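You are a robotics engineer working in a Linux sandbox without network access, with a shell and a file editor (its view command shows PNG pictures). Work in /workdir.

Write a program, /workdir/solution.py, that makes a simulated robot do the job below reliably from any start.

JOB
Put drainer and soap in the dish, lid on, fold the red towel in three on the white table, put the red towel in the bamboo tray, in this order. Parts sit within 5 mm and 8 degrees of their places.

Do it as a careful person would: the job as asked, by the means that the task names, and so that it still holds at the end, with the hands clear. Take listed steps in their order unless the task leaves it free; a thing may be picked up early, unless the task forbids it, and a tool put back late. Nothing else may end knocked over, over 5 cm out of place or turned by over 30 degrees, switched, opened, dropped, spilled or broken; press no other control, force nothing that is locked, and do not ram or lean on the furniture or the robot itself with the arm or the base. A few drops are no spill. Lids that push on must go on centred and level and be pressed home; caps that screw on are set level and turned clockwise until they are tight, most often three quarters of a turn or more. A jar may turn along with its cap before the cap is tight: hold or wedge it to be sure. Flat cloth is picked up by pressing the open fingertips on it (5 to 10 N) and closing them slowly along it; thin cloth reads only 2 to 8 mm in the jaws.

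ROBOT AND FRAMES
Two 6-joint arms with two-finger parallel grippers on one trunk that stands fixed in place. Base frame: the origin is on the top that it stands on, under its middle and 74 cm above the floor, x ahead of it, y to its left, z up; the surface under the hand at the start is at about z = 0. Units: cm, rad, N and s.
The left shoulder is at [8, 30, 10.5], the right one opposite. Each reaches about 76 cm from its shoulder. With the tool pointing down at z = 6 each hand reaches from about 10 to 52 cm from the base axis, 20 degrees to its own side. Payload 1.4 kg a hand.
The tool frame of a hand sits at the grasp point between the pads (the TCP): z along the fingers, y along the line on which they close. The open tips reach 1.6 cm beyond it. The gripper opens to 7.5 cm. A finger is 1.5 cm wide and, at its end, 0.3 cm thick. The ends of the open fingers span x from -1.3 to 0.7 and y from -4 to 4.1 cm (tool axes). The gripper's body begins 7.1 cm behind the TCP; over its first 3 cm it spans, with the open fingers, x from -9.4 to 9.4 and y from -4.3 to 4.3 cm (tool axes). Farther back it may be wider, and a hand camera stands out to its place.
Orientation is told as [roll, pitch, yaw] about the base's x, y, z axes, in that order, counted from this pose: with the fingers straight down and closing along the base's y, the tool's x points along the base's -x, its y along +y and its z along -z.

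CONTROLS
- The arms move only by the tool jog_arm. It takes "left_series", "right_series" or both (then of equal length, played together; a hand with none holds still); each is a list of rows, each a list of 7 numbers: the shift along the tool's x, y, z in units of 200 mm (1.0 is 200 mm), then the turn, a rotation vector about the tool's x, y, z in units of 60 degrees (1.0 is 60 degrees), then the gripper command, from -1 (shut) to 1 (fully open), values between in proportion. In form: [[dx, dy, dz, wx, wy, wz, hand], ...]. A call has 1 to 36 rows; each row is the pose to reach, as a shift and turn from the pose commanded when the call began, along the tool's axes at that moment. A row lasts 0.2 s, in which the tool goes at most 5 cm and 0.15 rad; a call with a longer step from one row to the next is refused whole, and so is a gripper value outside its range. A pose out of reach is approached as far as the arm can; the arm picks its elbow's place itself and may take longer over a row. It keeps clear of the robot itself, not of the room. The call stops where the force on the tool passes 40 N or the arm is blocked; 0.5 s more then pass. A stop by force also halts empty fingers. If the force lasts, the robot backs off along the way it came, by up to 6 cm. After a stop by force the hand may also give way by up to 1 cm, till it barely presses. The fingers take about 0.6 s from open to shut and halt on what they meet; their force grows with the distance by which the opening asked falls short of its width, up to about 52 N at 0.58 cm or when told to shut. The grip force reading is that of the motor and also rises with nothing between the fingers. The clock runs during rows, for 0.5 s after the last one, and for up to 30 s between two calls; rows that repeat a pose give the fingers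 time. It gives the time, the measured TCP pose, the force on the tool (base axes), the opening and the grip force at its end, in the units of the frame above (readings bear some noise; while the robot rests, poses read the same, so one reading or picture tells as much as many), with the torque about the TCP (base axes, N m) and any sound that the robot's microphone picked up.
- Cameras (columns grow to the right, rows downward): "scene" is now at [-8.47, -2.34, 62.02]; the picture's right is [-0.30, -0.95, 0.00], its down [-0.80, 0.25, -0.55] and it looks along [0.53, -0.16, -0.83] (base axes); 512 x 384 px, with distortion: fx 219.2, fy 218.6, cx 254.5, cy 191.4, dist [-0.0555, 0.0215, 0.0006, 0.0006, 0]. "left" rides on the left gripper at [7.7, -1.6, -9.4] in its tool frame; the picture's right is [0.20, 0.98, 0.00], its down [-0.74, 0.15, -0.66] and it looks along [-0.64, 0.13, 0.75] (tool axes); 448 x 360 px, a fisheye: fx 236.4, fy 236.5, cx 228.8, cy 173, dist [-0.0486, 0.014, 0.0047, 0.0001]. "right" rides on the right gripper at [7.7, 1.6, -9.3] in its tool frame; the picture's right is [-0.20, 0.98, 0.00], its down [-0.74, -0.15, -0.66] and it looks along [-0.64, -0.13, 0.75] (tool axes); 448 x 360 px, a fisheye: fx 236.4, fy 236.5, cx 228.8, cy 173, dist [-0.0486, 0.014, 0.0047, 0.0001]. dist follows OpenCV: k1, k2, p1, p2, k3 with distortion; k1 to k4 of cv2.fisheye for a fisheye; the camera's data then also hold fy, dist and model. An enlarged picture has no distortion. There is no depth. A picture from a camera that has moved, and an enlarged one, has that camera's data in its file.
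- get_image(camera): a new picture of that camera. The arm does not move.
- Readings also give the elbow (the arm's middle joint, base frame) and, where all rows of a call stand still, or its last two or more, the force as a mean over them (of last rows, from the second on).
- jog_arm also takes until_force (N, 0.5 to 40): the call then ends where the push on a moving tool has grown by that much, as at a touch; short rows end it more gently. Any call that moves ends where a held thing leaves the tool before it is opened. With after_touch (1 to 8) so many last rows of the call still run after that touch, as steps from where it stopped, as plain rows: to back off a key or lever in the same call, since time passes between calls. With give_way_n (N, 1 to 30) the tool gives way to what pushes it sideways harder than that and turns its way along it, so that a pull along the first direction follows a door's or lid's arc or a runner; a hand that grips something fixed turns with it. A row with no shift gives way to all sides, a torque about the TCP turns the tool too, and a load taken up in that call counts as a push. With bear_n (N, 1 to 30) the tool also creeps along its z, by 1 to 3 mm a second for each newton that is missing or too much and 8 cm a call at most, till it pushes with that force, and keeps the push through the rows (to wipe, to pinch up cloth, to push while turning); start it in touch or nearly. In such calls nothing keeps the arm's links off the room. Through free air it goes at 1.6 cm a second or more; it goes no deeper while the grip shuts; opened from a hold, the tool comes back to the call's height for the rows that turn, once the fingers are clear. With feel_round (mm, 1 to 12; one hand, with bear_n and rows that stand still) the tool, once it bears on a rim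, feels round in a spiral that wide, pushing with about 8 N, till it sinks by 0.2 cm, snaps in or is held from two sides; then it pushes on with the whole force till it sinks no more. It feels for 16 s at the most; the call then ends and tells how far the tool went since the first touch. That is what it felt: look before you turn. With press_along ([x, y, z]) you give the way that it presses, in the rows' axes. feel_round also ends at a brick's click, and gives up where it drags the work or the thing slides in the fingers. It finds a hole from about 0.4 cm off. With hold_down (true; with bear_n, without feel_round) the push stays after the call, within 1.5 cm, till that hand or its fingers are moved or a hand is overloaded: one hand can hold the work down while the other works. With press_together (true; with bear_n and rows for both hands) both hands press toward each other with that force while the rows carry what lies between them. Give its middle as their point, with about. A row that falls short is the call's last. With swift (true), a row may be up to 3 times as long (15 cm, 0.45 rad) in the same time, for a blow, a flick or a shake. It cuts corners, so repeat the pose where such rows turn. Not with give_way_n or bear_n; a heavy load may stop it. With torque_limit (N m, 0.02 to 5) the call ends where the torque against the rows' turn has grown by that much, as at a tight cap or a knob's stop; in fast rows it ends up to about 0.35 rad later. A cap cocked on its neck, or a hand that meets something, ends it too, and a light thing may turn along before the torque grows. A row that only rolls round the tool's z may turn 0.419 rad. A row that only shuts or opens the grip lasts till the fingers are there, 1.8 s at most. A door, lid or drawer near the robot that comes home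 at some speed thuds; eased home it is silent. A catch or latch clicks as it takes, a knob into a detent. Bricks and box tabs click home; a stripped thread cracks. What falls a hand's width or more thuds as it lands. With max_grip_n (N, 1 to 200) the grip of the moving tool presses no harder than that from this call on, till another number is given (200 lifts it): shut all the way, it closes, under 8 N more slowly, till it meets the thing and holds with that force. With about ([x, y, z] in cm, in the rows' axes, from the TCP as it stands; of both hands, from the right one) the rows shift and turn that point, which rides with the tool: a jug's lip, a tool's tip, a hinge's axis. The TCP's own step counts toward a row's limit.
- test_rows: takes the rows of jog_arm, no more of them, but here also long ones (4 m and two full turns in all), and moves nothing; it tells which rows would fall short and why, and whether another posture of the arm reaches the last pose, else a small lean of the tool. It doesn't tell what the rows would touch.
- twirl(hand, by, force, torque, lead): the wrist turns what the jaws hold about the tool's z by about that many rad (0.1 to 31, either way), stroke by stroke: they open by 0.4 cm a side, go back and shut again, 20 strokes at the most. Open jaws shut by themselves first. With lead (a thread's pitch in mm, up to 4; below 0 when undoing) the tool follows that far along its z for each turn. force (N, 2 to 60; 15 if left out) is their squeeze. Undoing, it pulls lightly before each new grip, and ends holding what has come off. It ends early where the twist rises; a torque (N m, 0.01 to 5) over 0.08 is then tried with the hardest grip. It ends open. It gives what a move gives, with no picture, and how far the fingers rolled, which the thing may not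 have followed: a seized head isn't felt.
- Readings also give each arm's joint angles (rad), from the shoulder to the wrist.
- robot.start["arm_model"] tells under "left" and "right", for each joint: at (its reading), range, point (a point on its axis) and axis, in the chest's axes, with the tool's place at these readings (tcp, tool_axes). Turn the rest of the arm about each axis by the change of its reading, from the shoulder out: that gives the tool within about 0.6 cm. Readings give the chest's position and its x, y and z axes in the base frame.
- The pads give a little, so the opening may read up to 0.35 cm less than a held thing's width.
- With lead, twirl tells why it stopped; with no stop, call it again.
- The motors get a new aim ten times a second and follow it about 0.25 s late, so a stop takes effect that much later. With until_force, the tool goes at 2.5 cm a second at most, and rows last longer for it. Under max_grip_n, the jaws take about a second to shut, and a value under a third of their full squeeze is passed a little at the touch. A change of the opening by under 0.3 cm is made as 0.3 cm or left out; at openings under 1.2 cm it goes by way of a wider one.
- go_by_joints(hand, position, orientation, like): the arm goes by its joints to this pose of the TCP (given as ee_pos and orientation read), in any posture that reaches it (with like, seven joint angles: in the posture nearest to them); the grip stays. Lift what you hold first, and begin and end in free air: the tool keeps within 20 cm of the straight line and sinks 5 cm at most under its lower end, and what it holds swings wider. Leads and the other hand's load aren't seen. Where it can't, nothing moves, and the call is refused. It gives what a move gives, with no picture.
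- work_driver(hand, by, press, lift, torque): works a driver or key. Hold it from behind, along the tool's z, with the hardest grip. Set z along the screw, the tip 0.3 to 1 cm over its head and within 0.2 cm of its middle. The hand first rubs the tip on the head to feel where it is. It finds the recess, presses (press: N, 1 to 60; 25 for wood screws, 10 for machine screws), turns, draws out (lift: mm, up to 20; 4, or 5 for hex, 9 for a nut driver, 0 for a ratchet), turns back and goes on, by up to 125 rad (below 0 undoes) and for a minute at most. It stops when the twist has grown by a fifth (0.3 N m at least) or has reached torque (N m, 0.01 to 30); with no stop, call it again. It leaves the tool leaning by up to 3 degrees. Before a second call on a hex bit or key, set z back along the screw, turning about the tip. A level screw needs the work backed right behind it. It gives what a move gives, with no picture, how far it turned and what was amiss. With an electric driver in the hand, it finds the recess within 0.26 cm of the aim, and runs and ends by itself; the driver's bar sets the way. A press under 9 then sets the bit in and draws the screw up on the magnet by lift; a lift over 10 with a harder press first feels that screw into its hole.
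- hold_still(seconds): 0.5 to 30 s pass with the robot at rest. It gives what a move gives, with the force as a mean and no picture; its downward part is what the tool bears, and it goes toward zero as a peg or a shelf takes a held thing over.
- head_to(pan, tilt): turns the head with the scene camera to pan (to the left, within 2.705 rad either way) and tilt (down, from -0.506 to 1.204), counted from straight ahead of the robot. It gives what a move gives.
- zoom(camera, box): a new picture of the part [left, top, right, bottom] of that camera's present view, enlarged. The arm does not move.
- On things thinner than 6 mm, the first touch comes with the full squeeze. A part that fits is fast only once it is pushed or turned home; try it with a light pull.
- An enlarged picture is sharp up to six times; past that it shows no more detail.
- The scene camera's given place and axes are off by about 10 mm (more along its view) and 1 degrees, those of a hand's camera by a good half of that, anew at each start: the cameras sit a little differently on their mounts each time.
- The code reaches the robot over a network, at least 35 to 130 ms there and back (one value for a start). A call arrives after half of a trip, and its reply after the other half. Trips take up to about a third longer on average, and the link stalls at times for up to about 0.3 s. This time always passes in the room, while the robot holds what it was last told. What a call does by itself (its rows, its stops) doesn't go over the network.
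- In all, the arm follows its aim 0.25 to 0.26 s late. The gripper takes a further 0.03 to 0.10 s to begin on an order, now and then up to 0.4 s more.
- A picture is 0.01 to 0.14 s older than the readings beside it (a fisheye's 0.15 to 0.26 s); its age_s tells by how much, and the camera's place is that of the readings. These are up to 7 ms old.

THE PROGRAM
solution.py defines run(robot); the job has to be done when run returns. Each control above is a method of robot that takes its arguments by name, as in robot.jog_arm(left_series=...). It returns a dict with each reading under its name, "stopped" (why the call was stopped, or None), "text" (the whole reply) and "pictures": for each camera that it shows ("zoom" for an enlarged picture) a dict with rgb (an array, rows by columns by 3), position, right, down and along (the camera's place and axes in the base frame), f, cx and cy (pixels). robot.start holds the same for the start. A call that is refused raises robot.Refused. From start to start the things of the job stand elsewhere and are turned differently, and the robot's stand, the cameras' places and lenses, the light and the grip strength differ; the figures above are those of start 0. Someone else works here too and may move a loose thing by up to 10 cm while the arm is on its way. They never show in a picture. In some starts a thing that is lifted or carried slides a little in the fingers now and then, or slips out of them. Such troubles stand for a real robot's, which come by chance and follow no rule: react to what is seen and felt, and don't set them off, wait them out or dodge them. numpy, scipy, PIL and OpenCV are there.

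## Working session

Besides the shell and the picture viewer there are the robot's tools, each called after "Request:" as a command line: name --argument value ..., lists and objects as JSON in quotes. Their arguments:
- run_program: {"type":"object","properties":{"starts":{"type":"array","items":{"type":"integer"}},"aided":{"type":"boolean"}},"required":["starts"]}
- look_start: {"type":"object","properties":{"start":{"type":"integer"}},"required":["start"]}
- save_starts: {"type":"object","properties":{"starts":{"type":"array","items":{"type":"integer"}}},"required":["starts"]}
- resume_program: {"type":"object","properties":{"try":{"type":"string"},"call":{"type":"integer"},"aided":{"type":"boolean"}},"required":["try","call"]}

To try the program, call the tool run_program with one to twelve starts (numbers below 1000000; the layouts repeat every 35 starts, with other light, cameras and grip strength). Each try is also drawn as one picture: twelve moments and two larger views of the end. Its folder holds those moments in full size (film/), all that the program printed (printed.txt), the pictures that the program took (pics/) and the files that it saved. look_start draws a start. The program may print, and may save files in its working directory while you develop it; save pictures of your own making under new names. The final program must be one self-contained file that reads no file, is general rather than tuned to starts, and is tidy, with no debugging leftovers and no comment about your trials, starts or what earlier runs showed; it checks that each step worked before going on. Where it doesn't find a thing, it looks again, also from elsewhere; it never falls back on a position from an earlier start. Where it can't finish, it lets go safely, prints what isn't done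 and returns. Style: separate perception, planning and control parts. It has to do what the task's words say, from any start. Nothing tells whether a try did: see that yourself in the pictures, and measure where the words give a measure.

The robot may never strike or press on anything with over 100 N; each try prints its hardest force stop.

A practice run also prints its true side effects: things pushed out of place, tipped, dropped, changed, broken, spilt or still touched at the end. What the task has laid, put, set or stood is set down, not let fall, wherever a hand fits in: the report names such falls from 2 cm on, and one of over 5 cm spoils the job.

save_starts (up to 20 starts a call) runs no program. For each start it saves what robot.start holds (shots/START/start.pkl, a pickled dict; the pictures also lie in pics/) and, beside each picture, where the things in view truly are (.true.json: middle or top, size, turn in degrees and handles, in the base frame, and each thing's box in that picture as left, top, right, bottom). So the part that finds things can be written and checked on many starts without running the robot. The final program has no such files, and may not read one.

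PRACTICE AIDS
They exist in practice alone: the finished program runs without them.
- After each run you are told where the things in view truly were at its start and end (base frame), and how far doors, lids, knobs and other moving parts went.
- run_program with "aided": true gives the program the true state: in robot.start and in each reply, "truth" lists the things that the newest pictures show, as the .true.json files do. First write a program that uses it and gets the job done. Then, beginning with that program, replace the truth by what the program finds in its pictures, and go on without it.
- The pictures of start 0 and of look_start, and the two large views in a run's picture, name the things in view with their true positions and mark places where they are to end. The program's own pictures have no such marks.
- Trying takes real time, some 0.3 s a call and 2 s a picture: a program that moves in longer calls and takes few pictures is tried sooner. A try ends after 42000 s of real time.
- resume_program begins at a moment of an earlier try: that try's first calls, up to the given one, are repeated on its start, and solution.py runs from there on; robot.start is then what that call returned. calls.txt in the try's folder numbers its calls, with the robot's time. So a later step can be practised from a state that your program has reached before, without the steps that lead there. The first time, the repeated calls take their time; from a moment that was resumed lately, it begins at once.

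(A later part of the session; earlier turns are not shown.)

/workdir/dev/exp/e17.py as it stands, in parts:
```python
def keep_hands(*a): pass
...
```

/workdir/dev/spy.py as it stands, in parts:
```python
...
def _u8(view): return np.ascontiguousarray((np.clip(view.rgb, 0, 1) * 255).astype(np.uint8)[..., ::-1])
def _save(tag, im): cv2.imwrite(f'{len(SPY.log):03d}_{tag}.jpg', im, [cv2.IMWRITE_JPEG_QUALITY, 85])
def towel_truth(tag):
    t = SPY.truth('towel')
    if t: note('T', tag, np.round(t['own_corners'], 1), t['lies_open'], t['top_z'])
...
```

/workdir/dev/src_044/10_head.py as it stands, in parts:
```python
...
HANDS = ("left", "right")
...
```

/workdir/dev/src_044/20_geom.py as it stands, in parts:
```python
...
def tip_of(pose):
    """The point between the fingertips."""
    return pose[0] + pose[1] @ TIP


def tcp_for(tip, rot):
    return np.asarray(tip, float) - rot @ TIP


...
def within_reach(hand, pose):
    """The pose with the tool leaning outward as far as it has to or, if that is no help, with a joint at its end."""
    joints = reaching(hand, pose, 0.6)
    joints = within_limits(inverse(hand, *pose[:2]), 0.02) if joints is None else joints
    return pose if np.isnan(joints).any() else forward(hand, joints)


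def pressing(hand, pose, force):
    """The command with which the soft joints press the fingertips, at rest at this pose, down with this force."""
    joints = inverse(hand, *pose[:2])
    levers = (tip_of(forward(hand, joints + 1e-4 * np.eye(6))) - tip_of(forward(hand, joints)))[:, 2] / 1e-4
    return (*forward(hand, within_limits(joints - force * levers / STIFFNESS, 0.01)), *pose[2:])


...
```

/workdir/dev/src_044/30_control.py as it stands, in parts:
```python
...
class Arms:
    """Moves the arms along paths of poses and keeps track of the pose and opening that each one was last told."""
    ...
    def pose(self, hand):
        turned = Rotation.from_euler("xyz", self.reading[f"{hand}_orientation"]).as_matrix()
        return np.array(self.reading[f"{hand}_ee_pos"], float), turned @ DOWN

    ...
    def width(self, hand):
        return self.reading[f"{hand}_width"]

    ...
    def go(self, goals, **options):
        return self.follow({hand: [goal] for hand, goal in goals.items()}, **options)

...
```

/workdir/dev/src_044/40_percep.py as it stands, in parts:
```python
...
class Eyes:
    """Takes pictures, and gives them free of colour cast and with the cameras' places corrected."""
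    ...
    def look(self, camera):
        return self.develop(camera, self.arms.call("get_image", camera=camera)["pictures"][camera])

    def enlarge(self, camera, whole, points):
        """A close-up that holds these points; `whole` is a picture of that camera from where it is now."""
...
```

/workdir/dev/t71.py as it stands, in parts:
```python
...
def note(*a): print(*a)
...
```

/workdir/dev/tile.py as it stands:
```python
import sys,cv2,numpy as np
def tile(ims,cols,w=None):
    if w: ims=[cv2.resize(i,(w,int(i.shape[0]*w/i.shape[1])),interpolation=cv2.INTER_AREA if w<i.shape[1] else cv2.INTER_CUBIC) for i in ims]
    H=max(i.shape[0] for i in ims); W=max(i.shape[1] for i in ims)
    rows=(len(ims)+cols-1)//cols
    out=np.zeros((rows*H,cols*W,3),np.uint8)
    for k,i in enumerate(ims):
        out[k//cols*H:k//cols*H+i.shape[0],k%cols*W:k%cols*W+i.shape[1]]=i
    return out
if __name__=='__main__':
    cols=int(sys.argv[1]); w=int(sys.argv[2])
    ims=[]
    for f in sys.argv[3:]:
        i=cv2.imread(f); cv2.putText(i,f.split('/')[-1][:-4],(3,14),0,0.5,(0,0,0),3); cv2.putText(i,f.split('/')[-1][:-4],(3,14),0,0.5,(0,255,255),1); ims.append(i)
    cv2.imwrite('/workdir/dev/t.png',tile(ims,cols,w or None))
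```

View /workdir/dev/t.png

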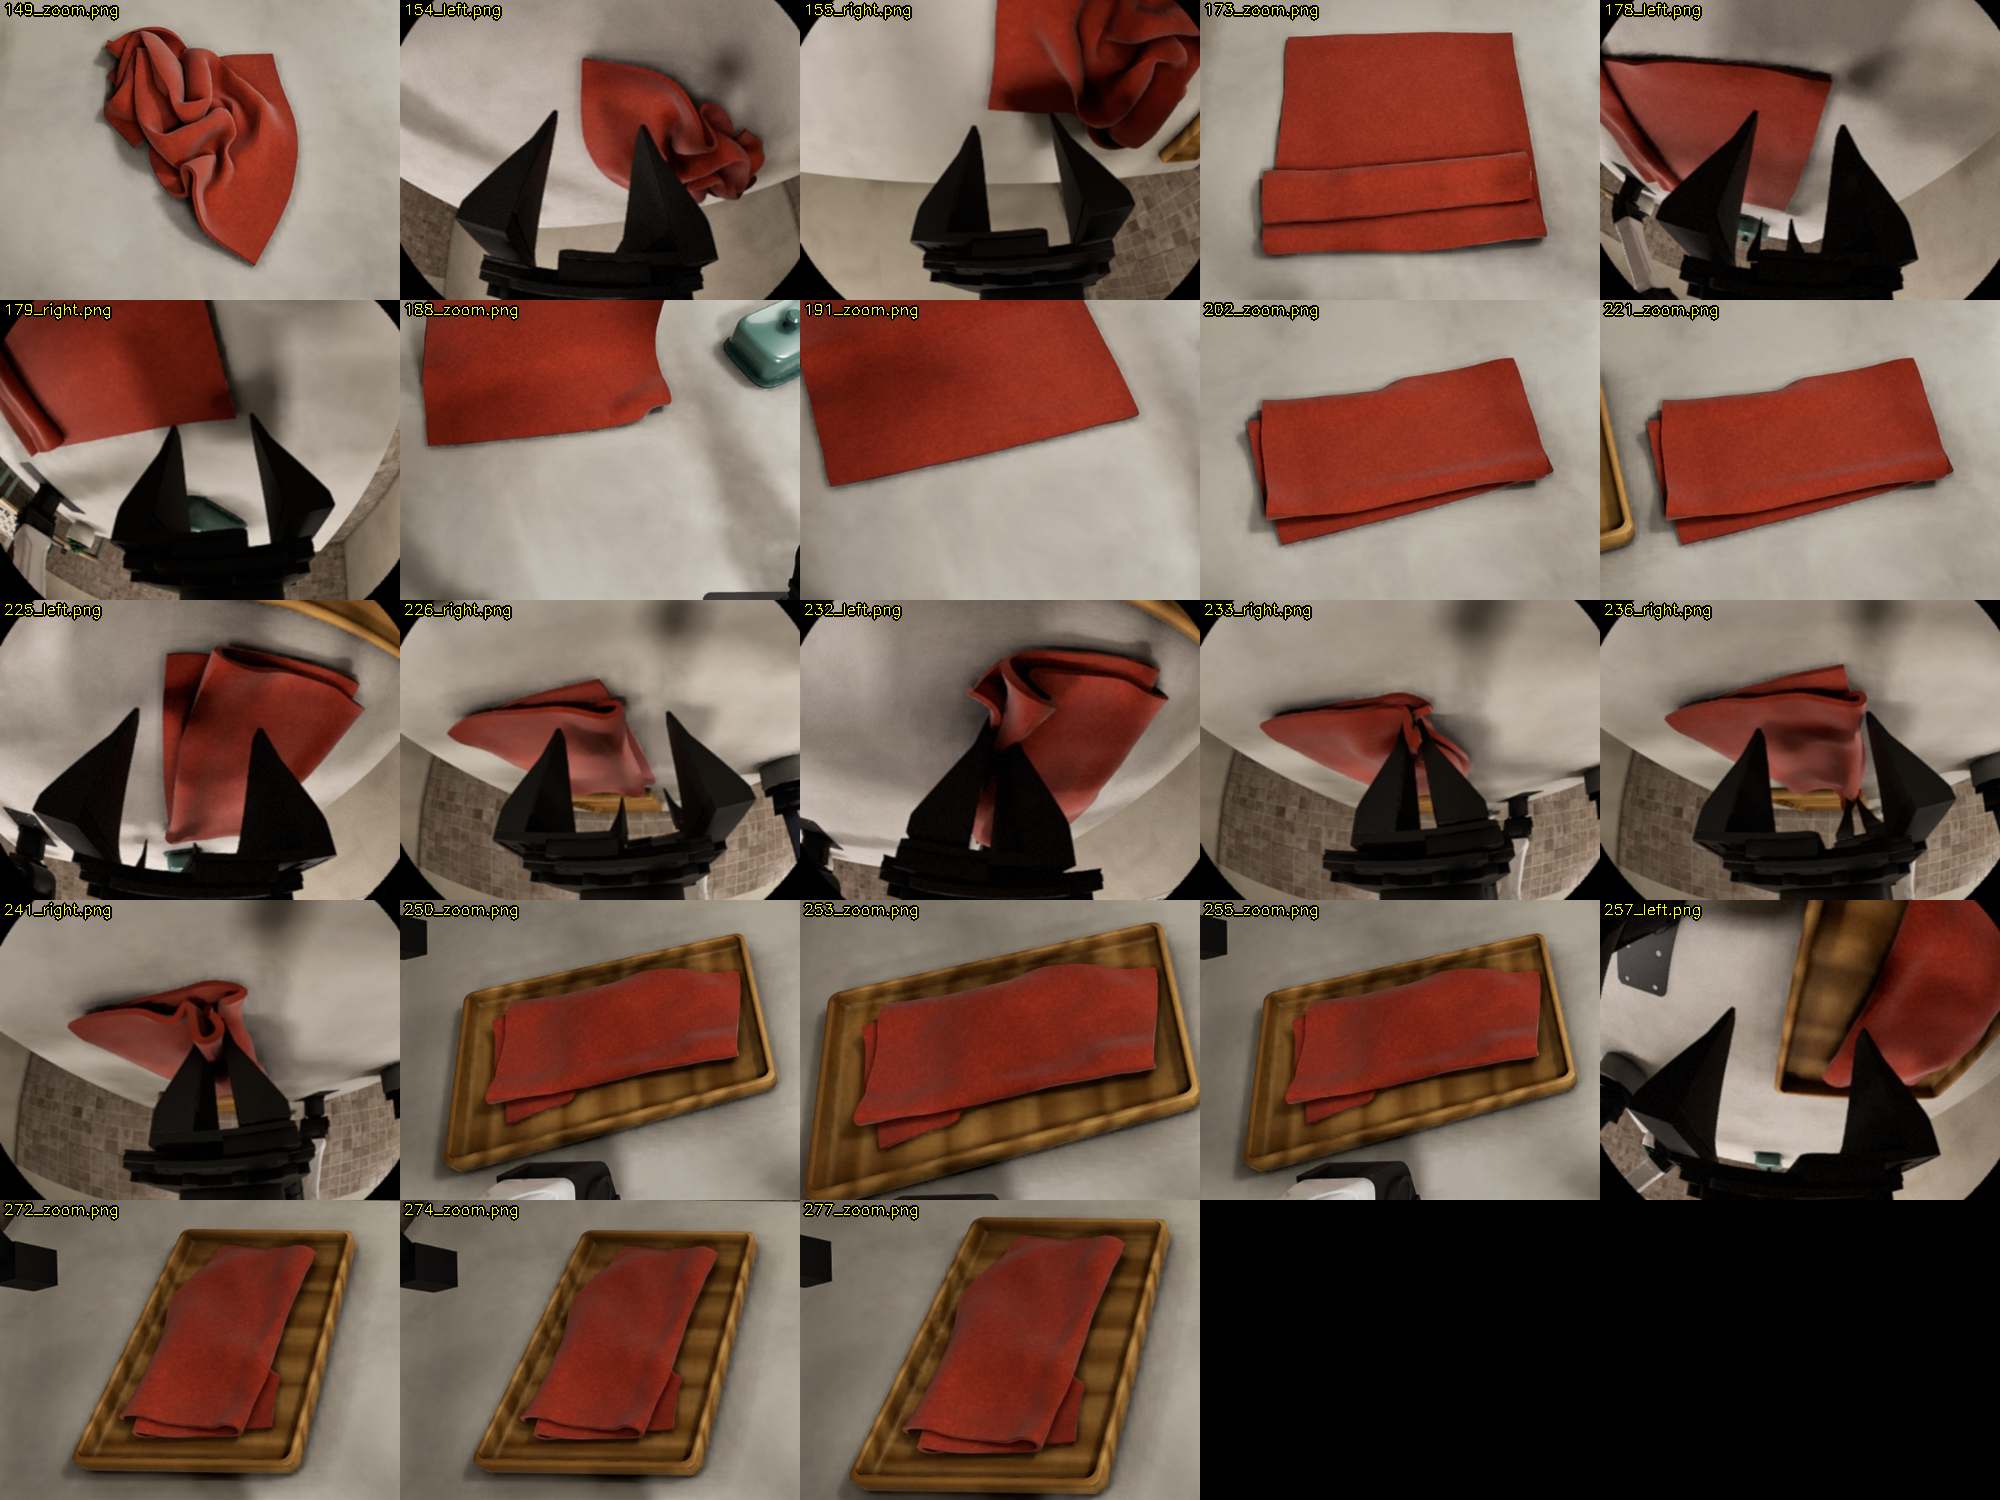

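```bash
cd /workdir/dev
cat exp/e17.py; cat mk.sh; cat spy.py; sed -n 190,225p ../runs/045_start603/calls.txt; cat src/45_towel.py
```

```text
def keep_hands(*a): pass
def keep_scene(*a): pass
def keep_fit(*a): pass
VAR = dict(A=AT_STACK, B=replace(AT_STACK, opening=6.5, lean=0.45, slide=3.2), C=replace(AT_STACK, opening=6.0, lean=0.7, slide=4.0))
@guarded
def run(robot):
    global AT_STACK
    J = Job(robot); J.place.begin(); J.assemble_dish(); F = Folding(J.place, Sliding(J.place))
    for k in range(5):
        try:
            towel = F.look()
            if F.folded is not None: break
            F.advance(towel, 0)
        except Failed as e: note('failed', e); F.let_go()
    for name in ['BCAB', 'CBAC', 'BACB', 'CABC'][start_number() % 4]:
        if not towel.is_stack(1.3): return note('NO STACK')
        AT_STACK = VAR[name]; note('VAR', name)
        middle, along, _, width = towel.box(); across = F.folded + wrap(along + np.pi / 2 - F.folded, np.pi); stack = np.array([*middle, across])
        spots = {h: Corner(at_site(stack, width / 2 - 0.25, SIDE[h] * CARRY_HALF), across + np.pi, juts=False) for h in HANDS}
        pinches = best_pair(*(ranked_pinches(h, spots[h], 0, AT_STACK, rigid_things(F.scene)) for h in HANDS))
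        if not pinches: note('no pinch'); continue
        try:
            F.take(Move(pinches, across, Hold(grips_of(pinches), CARRY_HALF, HANGING, REACHING, most_twist=0.65), stack, LAY_IN))
            F.hold.half = -distance(*(tip_of(F.arms.pose(h)) for h in HANDS)) / 2
            F.stroke(stack, [[(-5, 19)]], LAY_IN[1:]); F.eyes.look('scene'); towel_truth('up')
            note('TIPS', [tip_of(F.arms.pose(h)) for h in HANDS], [F.arms.width(h) for h in HANDS])
            for h in HANDS: _save(f'up_{h}', _u8(F.eyes.look(h)))
            F.stroke(stack, [[(a, z - 0.6) for a, z in LAY_IN[1]]]); F.release(0.5, 6.0)
        except Failed as e: note('failed', e); F.let_go()
        towel = F.look()
#!/bin/bash
cd /workdir; cat dev/src/*.py dev/spy.py $(for x in "$@"; do echo dev/exp/$x.py; done) > solution.py && python3 -m py_compile solution.py
import os, pickle, time
class Spy:
    """dev only: logs every call."""
    def __init__(s, robot):
        s._r = robot; s.start = robot.start; s.Refused = robot.Refused; s.log = []; s.last = robot.start; s.t0 = time.time(); s.t = robot.start['time']
        s.out = open('out.txt', 'w'); s.truths = {t['name']: t for t in robot.start.get('truth', [])}
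        global SPY; SPY = s
    def __getattr__(s, name):
        f = getattr(s._r, name)
        def g(**kw):
            r = f(**kw); s.last = r; s.t = r.get('time', s.t)
            for t in r.get('truth', []): s.truths[t['name']] = t
            s.log.append((len(s.log) + 1, name, kw, {**r, 'pictures': {c: {**p, 'rgb': cv2.imencode('.jpg', p['rgb'], [cv2.IMWRITE_JPEG_QUALITY, 93, cv2.IMWRITE_JPEG_SAMPLING_FACTOR, cv2.IMWRITE_JPEG_SAMPLING_FACTOR_444])[1]} for c, p in r.get('pictures', {}).items()}}))
            odd = [l for l in r['text'].split('\n') if 'out of reach' in l]
            if r.get('stopped') or odd: note('!', name, (r.get('stopped') or '')[:110], odd or '')
            return r
        return g
    def save(s): pickle.dump((s.start, s.log), open('log.pkl', 'wb'))
    def truth(s, key): return next((t for n, t in s.truths.items() if key in n), None)
SPY = None
def _fmt(a):
    if isinstance(a, np.ndarray): return str(np.round(a, 2).tolist()).replace(' ', '')
    if isinstance(a, (float, np.floating)): return '%.2f' % a
    if isinstance(a, dict): return '{' + ','.join(f'{k}:{_fmt(v)}' for k, v in a.items()) + '}'
    if isinstance(a, (list, tuple)): return '[' + ','.join(_fmt(v) for v in a) + ']'
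    return str(a)
def note(*a):
    if SPY is None: print(*map(_fmt, a)); return
    print(len(SPY.log), '%.0fs/%.0f' % (SPY.t, time.time() - SPY.t0), *map(_fmt, a), file=SPY.out, flush=True)
def start_number(): return int(os.getcwd().split('start')[-1].split('_')[0])
def guarded(f):
    def run(robot):
        import traceback
        robot = Spy(robot)
        try: f(robot)
        except Exception as e: note('CRASH' if not isinstance(e, Failed) else 'FAILED', traceback.format_exc()[-700:])
        finally: robot.save()
    return run
def keep_fit(view, shape, pose, hidden):
    im = np.ascontiguousarray((np.clip(view.rgb, 0, 1) * 255).astype(np.uint8)[..., ::-1]); hid = view.hidden | hidden
    im[hid] = im[hid] * 0.7 + np.array([60, 0, 0]); im = cv2.resize(im, None, fx=1.5, fy=1.5, interpolation=cv2.INTER_CUBIC)
    for p in view.project(placed(outline(view, shape, pose), pose)) * 1.5 + 0.25:
        if np.all(np.abs(p) < 3000): cv2.circle(im, tuple((p * 16).astype(int).tolist()), 16, (0, 0, 255), -1, cv2.LINE_AA, 4)
    cv2.imwrite(f'{len(SPY.log):03d}_{shape.name}.jpg', im, [cv2.IMWRITE_JPEG_QUALITY, 80])
def true_thing(shape):
    key = {'soap': 'soap bar'}.get(shape.name, shape.name)
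    return next((t for n, t in SPY.truths.items() if key in n and 'inside' not in n and 'goal' not in n), None)
def truth_error(shape):
    t, d = true_thing(shape), true_thing(DISH)
    if t is None or d is None: return None
    e = (np.array(t['centre']) - d['centre']) @ turn_about(2, np.radians(d['yaw']))
    return [*e[:2], t['centre'][2] - shape.height / 2, wrap(t['yaw'] - d['yaw'], 180), t['tilt']]
def _u8(view): return np.ascontiguousarray((np.clip(view.rgb, 0, 1) * 255).astype(np.uint8)[..., ::-1])
def _save(tag, im): cv2.imwrite(f'{len(SPY.log):03d}_{tag}.jpg', im, [cv2.IMWRITE_JPEG_QUALITY, 85])
def towel_truth(tag):
    t = SPY.truth('towel')
    if t: note('T', tag, np.round(t['own_corners'], 1), t['lies_open'], t['top_z'])
def keep_towel(view, towel):
    im = _u8(view)
    for c in towel.corners:
        p = view.project(at_height(c.tip - 1.5 * direction(c.inward), 0.3)).astype(int); cv2.putText(im, '%d' % (c.quality * 100), (int(p[0]) - 8, int(p[1]) + 4), 0, 0.5, (255, 0, 0), 1)
    for e in towel.likely_edges(towel.corners)[:1]: cv2.polylines(im, [view.project(at_height([c.tip for c in e], 0.3)).astype(np.int32)], False, (0, 255, 255), 1, cv2.LINE_AA)
    _save('towel', im); note('towel', towel.box(), towel.area, len(towel.open_edges()), towel.is_stack()); towel_truth('look')
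def keep_hands(eyes, hands, tag):
    for h in hands: _save(f'{tag}_{h}', _u8(eyes.look(h)))
def keep_scene(eyes, site, tag):
    if not hasattr(keep_scene, 'whole'): keep_scene.whole = eyes.look('scene')
    P = [at_height(at_site(site, a, b), 0) for a in (-15, 15) for b in (-18, 18)] + [eyes.arms.pose(h)[0] for h in HANDS if eyes.arms.opening[h] < 1]
    _save(tag, _u8(eyes.enlarge('scene', keep_scene.whole, np.array(P)))); towel_truth(tag)
190 244.8 s jog_arm
191 244.8 s get_image
192 245.0 s zoom
193 245.1 s zoom
194 245.4 s get_image
195 245.5 s zoom
196 251.0 s jog_arm
197 254.5 s jog_arm
198 255.8 s jog_arm
199 255.8 s get_image
200 256.0 s get_image
201 258.2 s jog_arm
202 259.8 s jog_arm
203 260.6 s jog_arm
204 262.4 s jog_arm
205 262.5 s get_image
206 262.6 s get_image
207 264.1 s jog_arm
208 265.4 s jog_arm
209 265.5 s get_image
210 267.5 s jog_arm
211 269.3 s jog_arm
212 270.1 s jog_arm
213 272.1 s jog_arm
214 272.2 s get_image
215 273.4 s jog_arm
216 278.9 s jog_arm
217 281.9 s jog_arm
218 284.3 s jog_arm
219 288.0 s jog_arm
220 291.5 s jog_arm
221 291.6 s get_image
222 291.7 s zoom
223 291.9 s zoom
224 292.1 s get_image
225 292.2 s zoom


# ======================================================================================================================
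# Perception: the towel
# ======================================================================================================================

CLOTH = 0.3
WIDTH, LENGTH = 30.0, 45.3


def cloth_map(view, grid, height):
    """For points of a level plane: 1 where the picture shows the towel, -1 where something bright, else 0."""
    red = colour_mask(view.rgb, "red")
    brightness = view.rgb.max(-1)
    limit = np.where(ndimage.maximum_filter(view.hidden | np.zeros_like(red), 41), 0.3, 0.15)
    unknown = ndimage.binary_dilation(~red & (brightness < limit * np.percentile(brightness, 90)), iterations=1)
    signs = np.where(red, 1.0, np.where(unknown, 0.0, -1.0)).astype(np.float32)
    points = at_height(grid, height)
    return sample(signs, view.project(points)) * view.sees(points).astype(np.float32)


def find_corner(view, guess, inward, height=CLOTH, reach=3.0):
    """The towel's corner near a guess: its tip, the heading that halves it and how well a wedge fits there (0 to 1)."""
    radius = 3.2

    def best_wedge(centre, reach, step, middles, spreads):
        grid, offsets = square_grid(centre, reach + radius, step), square_grid((0, 0), radius, step)
        signs, out = cloth_map(view, grid, height), np.linalg.norm(offsets, axis=-1)
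        fits = []
        for middle, spread in itertools.product(middles, spreads):
            beyond = np.abs(wrap(heading(offsets) - middle)) - spread
            band = (out < radius) & (out * np.sin(np.minimum(np.abs(beyond), np.pi / 2)) < 0.9)
            inside, outside = band & (beyond < 0), band & (beyond > 0)
            wedge = (inside / inside.sum() - outside / outside.sum()).astype(np.float32) / 2
            _, score, _, (column, row) = cv2.minMaxLoc(cv2.matchTemplate(signs, wedge, cv2.TM_CCORR))
            fits.append((grid[row + len(offsets) // 2, column + len(offsets) // 2], middle, score))
        return max(fits, key=lambda fit: fit[2])

    tip, middle, _ = best_wedge(guess, reach, 0.2, inward + np.radians(np.arange(-36, 37, 9)), np.radians([38, 45]))
    return best_wedge(tip, 0.6, 0.1, middle + np.radians([-6, -3, 0, 3, 6]), np.radians([36, 41, 45, 50]))


def distance_from(places, point):
    """How far a point is from the line between two places, or from one; without any, a towel's length."""
    return distance(np.linspace(places[0], places[-1], 9), point).min() if places else LENGTH


@dataclass
class Corner:
    """A point of the towel's outline. `inward` halves its angle; `quality` is 1 for a flat, square corner.

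    One that does not jut out is a point of an edge that stands in for a corner.
    """
    tip: np.ndarray
    inward: float
    quality: float = 1.0
    index: int = 0
    juts: bool = True


class Towel:
    """The lying towel as one picture shows it: its outline (anticlockwise, in even steps) and its corners."""

    STEP, GRAIN = 0.5, 0.25

    def __init__(self, view, near, height=CLOTH):
        grid = square_grid(near, 40, self.GRAIN)
        red = ndimage.binary_fill_holes(ndimage.binary_closing(cloth_map(view, grid, height) > 0, iterations=2))
        smooth = ndimage.binary_opening(red).astype(np.uint8)
        contours, _ = cv2.findContours(smooth, cv2.RETR_EXTERNAL, cv2.CHAIN_APPROX_NONE)
        contour = max(contours, key=cv2.contourArea, default=None)
        self.area = 0.0 if contour is None else cv2.contourArea(contour) * self.GRAIN ** 2
        if self.area < 60:
            raise Failed("the towel does not show")
        cells = ndimage.gaussian_filter1d(contour[::-1, 0].astype(float), 1.0, axis=0, mode="wrap")
        length = np.append(0, np.cumsum(np.linalg.norm(np.diff(cells, axis=0), axis=1))) * self.GRAIN
        cells = np.stack([np.interp(np.arange(0, length[-1], self.STEP), length, column) for column in cells.T], 1)
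        self.outline = grid[0, 0] + cells * self.GRAIN
        inner = ndimage.binary_erosion(red, iterations=3)
        shade = np.log(sample(view.rgb[..., 0].copy(), view.project(at_height(grid, height))) + 0.03)
        slope = ndimage.gaussian_gradient_magnitude(shade, 1.0) / self.GRAIN
        self.inside, self.creases = grid[inner], np.clip(slope[inner] / 0.3, 0, 1)
        self.corners = self.find_corners()

    def creased(self, points, reach):
        """How creased the cloth is within reach of these points, from 0 to 1."""
        near = distance(self.inside[:, None], np.reshape(points, (-1, 2))).min(1) < reach
        return self.creases[near].mean() if near.any() else 1.0

    def stretch(self, first, last):
        """The part of the outline that leads from one index to another."""
        return self.outline[(first + np.arange((last - first) % len(self.outline) + 1)) % len(self.outline)]

    def find_corners(self, span=8):
        ahead, behind = (unit(np.roll(self.outline, by, 0) - self.outline) for by in (-span, span))
        angle = (heading(behind) - heading(ahead)) % (2 * np.pi)
        corners = []
        for index in np.flatnonzero((angle == ndimage.minimum_filter1d(angle, 2 * span, mode="wrap")) & (angle < 2.5)):
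            sides = self.stretch(index + 2, index + span), self.stretch(index - span, index - 2)[::-1]
            first, second = (heading(side[-1] - side[0]) for side in sides)
            spread, tip = (second - first) % (2 * np.pi), self.outline[index]
            flaws = [(spread - np.pi / 2) / 0.7, (angle[index] - spread) / 0.6, self.creased(tip, 4.5) / 0.6]
            corners.append(Corner(tip, heading(ahead[index]) + angle[index] / 2, np.exp(-np.dot(flaws, flaws)), index))
        return corners

    def side_end(self, corner, way):
        """The other end of the straight side that leads from a corner anticlockwise (way 1) or clockwise (-1)."""
        points = self.outline[(corner.index + way * np.arange(1, len(self.outline) // 2)) % len(self.outline)]
        offsets = points - corner.tip
        count = np.append(np.tril(np.abs(normal(unit(offsets)) @ offsets.T)).max(1) > 1.8, True).argmax()
        ends = [other for other in self.corners if distance(points[count // 2:count], other.tip).min() < 0.1]
        last = max(count - 5, 0)
        on_edge = Corner(points[last], heading(offsets[last]) + way * 0.75 * np.pi, quality=0.0, juts=False)
        return max(ends, key=lambda end: distance(end.tip, corner.tip), default=on_edge)

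    def straight_sides(self, dropped):
        """Both ends of the straight sides of flat corners that may be part of a short edge, the likeliest first.

        A corner that lies far from where the towel was let go hung by a long edge, one that lies near by a short one.
        """
        rated = []
        for corner, way in itertools.product([corner for corner in self.corners if corner.quality > 0.75], (1, -1)):
            end = self.side_end(corner, way)
            length, away = distance(corner.tip, end.tip), distance_from(dropped, corner.tip)
            if 11 < length < WIDTH + 3:
                lengthwise = abs(away - distance_from(dropped, end.tip)) / length
                score = 3 * corner.quality + end.quality + length / WIDTH + 2 * (lengthwise - 0.4) * np.sign(13 - away)
                rated.append((score, *(corner, end)[::way]))
        return [pair for _, *pair in sorted(rated, key=lambda entry: -entry[0])]

    def likely_edges(self, corners):
        """Pairs of these corners that may be the two ends of a short edge, the likeliest first."""
        rated = []
        for first, second in itertools.permutations(corners, 2):
            edge, apart = self.stretch(first.index, second.index), distance(first.tip, second.tip)
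            if 13 < apart < WIDTH + 3 and len(edge) < len(self.outline) / 2:
                score = first.quality + second.quality + max(first.quality, second.quality) + 2 * apart / WIDTH
                score -= 2 * self.creased(edge[::4], 3.0) + max(len(edge) * self.STEP - WIDTH - 3, 0) / 6
                rated.append((score, first, second))
        return [pair for _, *pair in sorted(rated, key=lambda entry: -entry[0])]

    def open_edges(self):
        """The short edges that lie straight and flat with both their corners."""
        edges = []
        for first, second in self.likely_edges(self.corners):
            along = unit(second.tip - first.tip)
            bow = np.abs((self.stretch(first.index, second.index) - first.tip) @ normal(along)).max()
            skews = wrap(np.array([first.inward, second.inward]) - heading(along) - np.radians([45, 135]))
            square = np.abs(skews).max() < 0.35 and min(first.quality, second.quality) > 0.6
            if square and bow < 3.0 and distance(first.tip, second.tip) > WIDTH - 2.6:
                edges.append((first, second))
        return edges

    def box(self):
        """The least rectangle round the towel: its middle, the heading of its length, its length and its width."""
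        middle, size, degrees = cv2.minAreaRect(self.outline.astype(np.float32))
        return np.array(middle), np.radians(degrees) + (size[0] < size[1]) * np.pi / 2, max(size), min(size)

    def is_stack(self, leeway=1.0):
        _, _, length, width = self.box()
        flaws = (length - WIDTH - 1) / 3.5, (width - LENGTH / 3 - 2) / 3.5, (1 - self.area / (length * width)) / 0.17
        return np.abs(flaws).max() < leeway

    def outside(self, tray):
        """The share of the towel that lies outside the tray."""
        local = placed(at_height(self.inside, 0.0), inverted(tray))[:, :2]
        return np.any(np.abs(local) > TRAY.half, 1).mean()


def seen_twice(near, near_eye, far, far_eye, highest):
    """Where a point is that a near and a far camera place differently on the table, since it stands up from there."""
    near_slope, far_slope = ((place - eye[:2]) / eye[2] for place, eye in ((near, near_eye), (far, far_eye)))
    apart = near_slope - far_slope
    return near - near_slope * np.clip((near - far) @ apart / (apart @ apart + 0.16), 0, highest)


def cloth_profile(view, start, toward, distances):
    """At distances along a strip of the table, how much of it shows the towel: from -1 (none) to 1 (all)."""
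    points = at_site(np.append(start, toward), *np.meshgrid(distances, np.arange(-2, 2.1, 0.25)))
    signs = cloth_map(view, points, 0.5)
    return signs.sum(0) / (np.abs(signs).sum(0) + 1)


def clear_of_ends(view, point, inward):
    """The nearest point along the folded towel's edge that is not close to one of its ends."""
    along, shifts = inward + np.pi / 2, np.arange(-7, 7.1, 0.25)
    bare = cloth_profile(view, point + 5 * direction(inward), along, shifts) < -0.3
    cost = ndimage.uniform_filter1d(bare * 1.0, 25) + 0.03 * np.abs(shifts) + (np.abs(shifts) > 4)
    return point + shifts[cost.argmin()] * direction(along)


def find_edge(view, guess, inward):
    """The point of the towel's edge near a guess, and how clearly it shows (0 to 1)."""
    depths = np.arange(-4, 4.01, 0.1)
    rise = np.convolve(cloth_profile(view, guess, inward, depths), np.repeat([0.05, -0.05], 10), "valid")
    return guess + (depths[10 + rise.argmax()] - 0.05) * direction(inward), rise.max()


def left_lying(view, edge):
    """Whether a layer still lies at a point of the folded towel's edge from which the fingers have gathered it."""
    return cloth_profile(view, edge.tip, edge.inward, np.arange(0.3, 1.6, 0.1)).mean() > -0.2


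def lower_edge(view, site, reach):
    """The site of the edge that trails on the table under the hanging towel, or None if it does not lie straight."""
    found = [find_corner(view, at_site(site, 0, side * WIDTH / 2), site[2] - side * np.pi / 4, reach=reach)
             for side in SIDE.values()]
    (left, _, left_score), (right, _, right_score) = found
    note('lower edge', site, site_between(left, right), distance(left, right), left_score, right_score)
    straight = min(left_score, right_score) > 0.78 and abs(distance(left, right) - WIDTH + 0.5) < 2.2
    return site_between(left, right) if straight else None
```

```bash
cd /workdir/dev; sed -n 1,175p src/54_plan_towel.py; grep -n -A42 "^def stack_pinches\|^def plan_stow" src/56_plan_tray.py | cut -d- -f2- | head -100
```

```text
# ======================================================================================================================
# Planning: handling the towel
# ======================================================================================================================
# The hands work abreast along the heading of a site. A stroke is a list of legs, each played without a stop, and a leg
# is a list of marks (ahead, height) for the fingertips.

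@dataclass(frozen=True)
class Nip:
    """A way of pinching an edge of the cloth, `inset` from its corner, which may stand up by as much as `rise`.

    The outer finger leans down and lands `beyond` the edge; the hand moves inward by `slide`, presses and shuts. The
    jaws then read at least `thickness`.
    """
    opening: float = 4.8
    beyond: float = 1.0
    lean: float = 0.09
    inset: float = 0.0
    rise: float = 0.0
    slide: float = 0.0
    press: float = 10.0
    thickness: float = 0.15

    @property
    def depth(self):
        return self.opening / 2 * np.cos(self.lean) - self.beyond

    @property
    def height(self):
        return self.opening / 2 * np.sin(self.lean)


AT_CORNER = Nip(beyond=1.1, inset=2.0, rise=4.0)
AT_EDGE = Nip(inset=1.6)
AT_STACK = Nip(opening=7.0, beyond=1.3, lean=0.2, slide=2.5, press=5.0, thickness=0.75)
SPREAD_HALF, FOLD_HALF = WIDTH / 2 - AT_CORNER.inset + 1.1, WIDTH / 2 - AT_EDGE.inset - 0.2
CARRY_HALF = -11.5
LIFTED, CLOTH_HOVER = 4.0, 6.5

SPREAD = [[(-6, 38)], [(3, 47.5)], [(-2, 42.5), (-13, 36.5), (-26, 23), (-23, 5)]]
TOUCH_DOWN = [[(-2, 46.5)], [(1.5, 43), (9.5, 38.5), (15, 36)]]
FIRST_LAYER = [[(14.3, 30.4)]]
ZIGZAG = [[(10.3, 28.7), (-3.7, 14.7)], [(2.0, 13.9), (6.3, 12.0), (9.5, 8.8), (11.8, 3.1)]]
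FOLD = TOUCH_DOWN + FIRST_LAYER + ZIGZAG
LAY_IN = [[(-7, 20)], [(-7, 13), (-2.5, 9), (2, 5.6), (3.5, 4)]]
TUG = [[(-8, 38)], [(4, 51)], [(-1, 45), (-26, 15), (-27, 5)]]
SPREAD_ENDS = [SPREAD[1][0], *SPREAD[2][-2:]]

FLIPS, TILTS = np.array([-np.pi / 2, np.pi / 2]), np.arange(-0.7, 0.71, 0.1)
SITES = every(range(10, 62, 2), range(-30, 42, 2), np.radians(range(-70, 71, 10)))
RANKS = [0, 3, 10, 30, 60]  # which of the sites, sorted by cost, are worked out in full
SWINGS = every(np.arange(-2.04, 2.1, 0.12), np.arange(-0.9, 0.91, 0.15), np.arange(-0.8, 0.81, 0.2))
SWUNG = turn_about(2, SWINGS[:, 2]) @ turn_about(0, SWINGS[:, 1]) @ turn_about(1, SWINGS[:, 0])
FEW_SWINGS = np.all(np.abs(wrap(SWINGS, np.array([0.36, 0.3, 0.4]))) < 0.01, 1) & (np.abs(SWINGS[:, 1:]).max(1) < 0.7)
# The cost of swinging the tool about the held edge, about the line of travel and about the vertical.
LOOSE, HANGING = np.array([0.01, 0.1, 0.1]), np.array([0.01, 0.6, 0.3])
LANDING, REACHING = np.array([3.0, 5.0, 5.0]), np.array([0.6, 5.0, 5.0])


@dataclass
class Pinch:
    """Where a hand takes the cloth, and the tool's orientation: as it is there, and as it is to be in a site's axes."""
    corner: Corner
    spot: np.ndarray
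    outward: float
    rot: np.ndarray
    grip: np.ndarray
    nip: Nip
    cost: float


@dataclass
class Hold:
    """Cloth in the hands: each tool's orientation in a site's axes, and how far to the site's left the left hand is.

    The rest tells how freely the tools may swing on the way and at its end, and how far they may twist the held edge.
    """
    grips: dict
    half: float
    hanging: np.ndarray
    landing: np.ndarray
    most_twist: float = np.inf

    def turned_round(self):
        """The same hold, told for a site that heads the other way."""
        grips = {hand: turn_about(2, np.pi) @ grip for hand, grip in self.grips.items()}
        return replace(self, grips=grips, half=-self.half)


def rigid_things(scene, without=(), kind=Obstacles):
    return kind(replace(scene, cloth=np.zeros((0, 3))), without)


def pinch_costs(hand, spots, outward, nip, obstacles):
    """For places and the headings of the outer finger: the tool's possible orientations, and how awkward each is."""
    flips, tilts = every(FLIPS, TILTS).T
    rots = (turn_about(2, outward) @ turn_about(1, nip.lean))[..., None, :, :] @ tool_axes(flips, tilts)
    tcps = tcp_for(at_height(spots, nip.height)[..., None, :], rots)
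    gaps = obstacles.clearance(hand, (tcps, rots), nip.opening)
    if nip.slide:
        slid = tcps + at_height(-nip.slide * direction(outward), 0.0)[..., None, :]
        gaps = np.minimum(gaps, obstacles.clearance(hand, (slid, rots), nip.opening, room=0.03))
    allowed = (gaps > 0.8) & (pose_room(hand, tcps + 2.5 * UP, rots) > 0.03)
    cost = 0.5 * np.abs(tilts) + 2 * tilts ** 2 + 0.25 * hinge(4 - gaps) + 0.6 * hinge(2.5 - gaps)
    cost += 3 * hinge(0.25 - pose_room(hand, tcps, rots))
    for farther in (1.0, 2.2):
        cost += 0.3 * falls_short(hand, (tcps, rots), farther, 2.0)
    return rots, np.where(allowed, cost, np.inf)


def strain(hand, sites, marks, half, grips, stiffness):
    """For each site, how far the tool has to swing from its grip to get to these marks."""
    rots = turn_about(2, sites[:, 2])[:, None] @ SWUNG[FEW_SWINGS] @ grips[..., None, :, :]
    total = 0.0
    for ahead, height in marks:
        tips = at_height(at_site(sites, ahead, SIDE[hand] * half), height)
        room = pose_room(hand, tcp_for(tips[:, None], rots), rots)
        total += (SWINGS[FEW_SWINGS] ** 2 @ stiffness + 2 * hinge(0.25 - room) + 20 * (room < 0.08)).min(1)
        total += sum(0.15 * hinge(19 - distance(tips, arm_base(either))) for either in HANDS)
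    return total


def steer(hand, start, tips, yaws, hold, obstacles, others):
    """Poses along a path of the fingertips that keep the arm in reach and clear, and that turn smoothly; or None."""
    layers, last, total = [], inverse(hand, *start)[None], np.zeros(1)
    last_turn = Rotation.from_matrix(start[1]).as_quat()[None]
    stiffness, allowed = [hold.hanging] * (len(tips) - 1) + [hold.landing], np.hypot(*SWINGS[:, 1:].T) < hold.most_twist
    for tip, yaw, weights, other in zip(tips, yaws, stiffness, others):
        options, cost = turn_about(2, yaw) @ SWUNG[allowed] @ hold.grips[hand], SWINGS[allowed] ** 2 @ weights
        joints = inverse(hand, tcp_for(tip, options), options)
        keep = np.flatnonzero(joint_room(joints) > 0.08)
        keep = keep[np.argsort(cost[keep])[:500]]
        centres, radii = spheres = arm_spheres(hand, joints[keep])
        gaps = [own_gap(spheres) - 1.5, sphere_gap(spheres, other) - 2.5, (centres[:, 9:-6, 2] - radii[9:-6]).min(-1),
                obstacles.gap(centres[:, 9:-6], radii[9:-6])]
        cost[keep] += 0.04 * hinge(3 - gaps[-1])
        keep = keep[np.min(gaps, 0) > 1.0]
        if not len(keep):
            return None
        turn = Rotation.from_matrix(options[keep]).as_quat()
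        through = total + (2 * np.arccos(np.clip(np.abs(turn @ last_turn.T), 0, 1))) ** 2
        through[np.abs(joints[keep, None] - last).max(-1) > 1.3] = np.inf
        total, last, last_turn = through.min(1) + cost[keep], joints[keep], turn
        layers.append((options[keep], through.argmin(1)))
    pick, chosen = total.argmin(), []
    for options, came_from in reversed(layers):
        chosen.append(options[pick])
        pick = came_from[pick]
    return [(tcp_for(tip, rot), rot) for tip, rot in zip(tips, reversed(chosen))] if np.isfinite(total.min()) else None


def plan_stroke(hold, poses, yaw, site, stroke, obstacles):
    """For each leg of a stroke, the paths of the hands, which start at these poses and with this heading; or None."""
    tips = np.array([tip_of(poses[hand]) for hand in hold.grips])
    last = np.array([*tips.mean(0)[:2], yaw, np.sign(hold.half) * distance(tips[0], tips[-1]) / 2, tips[:, 2].max()])
    legs = []
    for marks in stroke:
        stations = [last] + [np.array([*at_site(site, ahead, 0), site[2], hold.half, z]) for ahead, z in marks]
        change = stations[1] - last
        if change[4] > 12:
            stations.insert(1, last + change * [0.3, 0.3, 0.4, 0.4, max(0.42, 13 / change[4])])
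        steps = np.linalg.norm(np.diff(stations, axis=0) * [1, 1, 14, 1, 1], axis=1)
        legs.append(resample(stations, (steps / 4).astype(int) + 1))
        last = stations[-1]
    stations, paths = np.concatenate(legs), {}
    for hand in hold.grips:
        other = other_hand(hand)
        if other in paths:
            others = [arm_spheres(other, inverse(other, *pose)) for pose in paths[other]]
        else:
            joints = OUT_OF_THE_WAY if other in hold.grips else inverse(other, *poses[other])
            others = [arm_spheres(other, joints)] * len(stations)
        tips = at_height(at_site(stations, 0, SIDE[hand] * stations[:, 3]), stations[:, 4])
        paths[hand] = steer(hand, poses[hand], tips, stations[:, 2], hold, obstacles, others)
142:def plan_stow(stack, scene):
    """Lifts the folded towel by the long edge that its site heads to and lays it in the tray.

    The stack's fourth number is its width. Gives the move and, if the tray has to come to its site first, the slide.
    """
    plan = first_found(stow_by(stack, scene, CARRY_HALF + change) for change in (0.0, -1.5, 1.5, 3.0))
    if plan is None:
        raise Failed("the hands cannot bring towel and tray together")
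    return plan


def stow_by(stack, scene, half):
    """The same with the left hand so far to the left of the stack's middle and the other opposite; or None."""
    sites, costs = stow_costs(scene, stack[None, :3], 0.0, half)
    spots = {hand: Corner(at_site(stack, stack[3] / 2, SIDE[hand] * half), stack[2] + np.pi, juts=False)
             for hand in HANDS}
    for index in np.argsort(costs[0])[:20]:
        site, slide = sites[index], None
        if costs[0, index] > 12:
            break
        if np.abs(way_to(scene, site)).max() > 1e-6:
            slide = slide_to(scene, site, stack[:3])
            if not slide:
                continue
        then = replace(scene, poses={**scene.poses, TRAY: standing(site, site[2] + np.pi / 2)})
        pinches = best_pair(*(ranked_pinches(hand, spots[hand], 0, AT_STACK, rigid_things(scene, (TRAY,)),
                                             later=partial(laying_strain, hand, site[None], half)) for hand in HANDS))
        if not pinches:
            continue
        hold = Hold(grips_of(pinches), half, HANGING, REACHING, most_twist=0.65)
        for move in first_workable(then, pinches, stack[2], hold, [site], LAY_IN):
            note('stow', half, costs[0, index], site, [np.arccos(-p.rot[2, 2]) for p in pinches.values()])
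            return move, slide
    return None
```

```bash
cd /workdir/dev; cat > exp/e18.py <<'EOF'
@guarded
def run(robot):
    A = Arms(robot); A.opening = {h: 0.0 for h in HANDS}; E = Eyes(A)
    tips = {h: tip_of(A.pose(h)) for h in HANDS}; mid = (tips['left'] + tips['right']) / 2
    note('tips', tips, [A.width(h) for h in HANDS])
    def shots(tag):
        whole = E.look('scene'); towel_truth(tag)
        P = np.array([mid * [1, 1, 0] + [a, b, z] for a in (-6, 17) for b in (-18, 18) for z in (0, 8)])
        _save(tag + '_a', _u8(E.enlarge('scene', whole, P))); keep_hands(E, HANDS, tag)
        note(tag, [tip_of(A.pose(h)) for h in HANDS], [A.width(h) for h in HANDS])
    shots('s0')
    A.aim['right'] = pressing('right', A.pose('right'), 7.0)
    for k, (z, x) in enumerate(((4, 0), (7, 0.5), (11, 3), (19, 9))):
        A.go({h: within_reach(h, (tcp_for([tips[h][0] + x - (2 if h == 'right' else 0), tips[h][1], z], A.pose(h)[1]), A.pose(h)[1])) for h in HANDS}, shift=2.5)
        shots(f's{k + 1}')
EOF
bash mk.sh e18
```

```text
(no output)
```

Request:
resume_program --try "045_start603" --call 214 --aided true

```text
start 603: the program ran to its end; ended at 279 s after 24 calls; force stops 0; side effects: welcome towel is still touched; picture: runs/046_start603/film.png
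truly, at the start (base frame, cm): teal soap dish middle [40.0, -35.6, 0.7], turned -63.0 degrees; slatted soap drainer middle [49.4, -17.3, 0.7], turned -95.0 degrees; purple soap bar middle [54.0, 3.2, 1.0], turned 107.0 degrees; teal china lid middle [19.5, -17.6, 3.2], turned 128.0 degrees; red towel middle [39.3, -0.1, 1.9], its own corners [[50.4, 9.5, 0.9], [34.7, 5.7, 0.3], [20.3, -6.9, 0.3], [48.5, -10.8, 0.3]], 33% lying open; white table top [29.0, 10.5, 0.0], turned 88.0 degrees; bamboo tray inside top [37.2, 37.8, 0.6], turned 90.0 degrees; bamboo tray middle [37.2, 37.8, 1.4], turned 90.0 degrees
truly, at the end (base frame, cm): teal soap dish middle [40.5, -35.4, 0.7], turned -63.0 degrees; teal china lid middle [40.8, -35.5, 3.7], turned 117.0 degrees; red towel middle [38.6, -2.6, 13.9], its own corners [[43.9, -17.3, 8.7], [36.0, 8.5, 6.9], [33.4, 7.7, 18.8], [29.8, -4.4, 0.8]], 16% lying open; white table top [29.0, 10.5, 0.0], turned 88.0 degrees; bamboo tray inside top [31.0, 34.5, 0.6], turned 17.0 degrees; bamboo tray middle [31.0, 34.5, 1.4], turned 17.0 degrees
```

```bash
cd /workdir/runs/046_start603; cat out.txt | cut -c1-200; python3 ../../dev/tile.py 5 400 $(for k in a left right; do ls *_s?_$k.jpg; done)
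```

```text
0 272s/0 tips {left:[27.82,6.33,3.19],right:[35.78,-13.15,1.52]} [0.78,0.84]
1 272s/2 T s0 [[45.8,-15.7,1.8],[38.4,12.5,0.4],[25.3,7.9,2.5],[34.7,-17.7,1.5]] 0.29 6.70
4 272s/8 s0 [[27.82,6.33,3.19],[35.78,-13.15,1.52]] [0.78,0.84]
6 274s/18 T s1 [[43.9,-16.4,2.1],[38.4,12.2,0.4],[25.2,8.2,3.4],[30.7,-18.8,0.4]] 0.32 7.60
9 274s/23 s1 [[27.68,6.53,3.99],[34.35,-13.0,4.08]] [0.78,0.84]
11 275s/33 T s2 [[42.7,-16.6,2.2],[36.6,11.9,0.4],[25.4,7.7,6.7],[29.3,-18.5,0.5]] 0.29 10.90
14 275s/37 s2 [[27.99,6.19,7.34],[34.3,-13.27,6.48]] [0.78,0.84]
16 277s/46 T s3 [[39.9,-17.4,1.0],[34.5,10.9,0.3],[27.7,7.7,11.3],[24.6,-14.0,0.4]] 0.24 15.40
19 277s/51 s3 [[30.25,6.16,11.87],[36.69,-13.27,11.04]] [0.78,0.84]
21 279s/63 T s4 [[43.4,-17.4,8.7],[35.6,8.3,6.9],[33.4,7.7,18.8],[29.7,-4.4,0.9]] 0.16 23.00
24 279s/68 s4 [[36.0,6.21,19.71],[42.62,-13.2,19.21]] [0.78,0.84]
```

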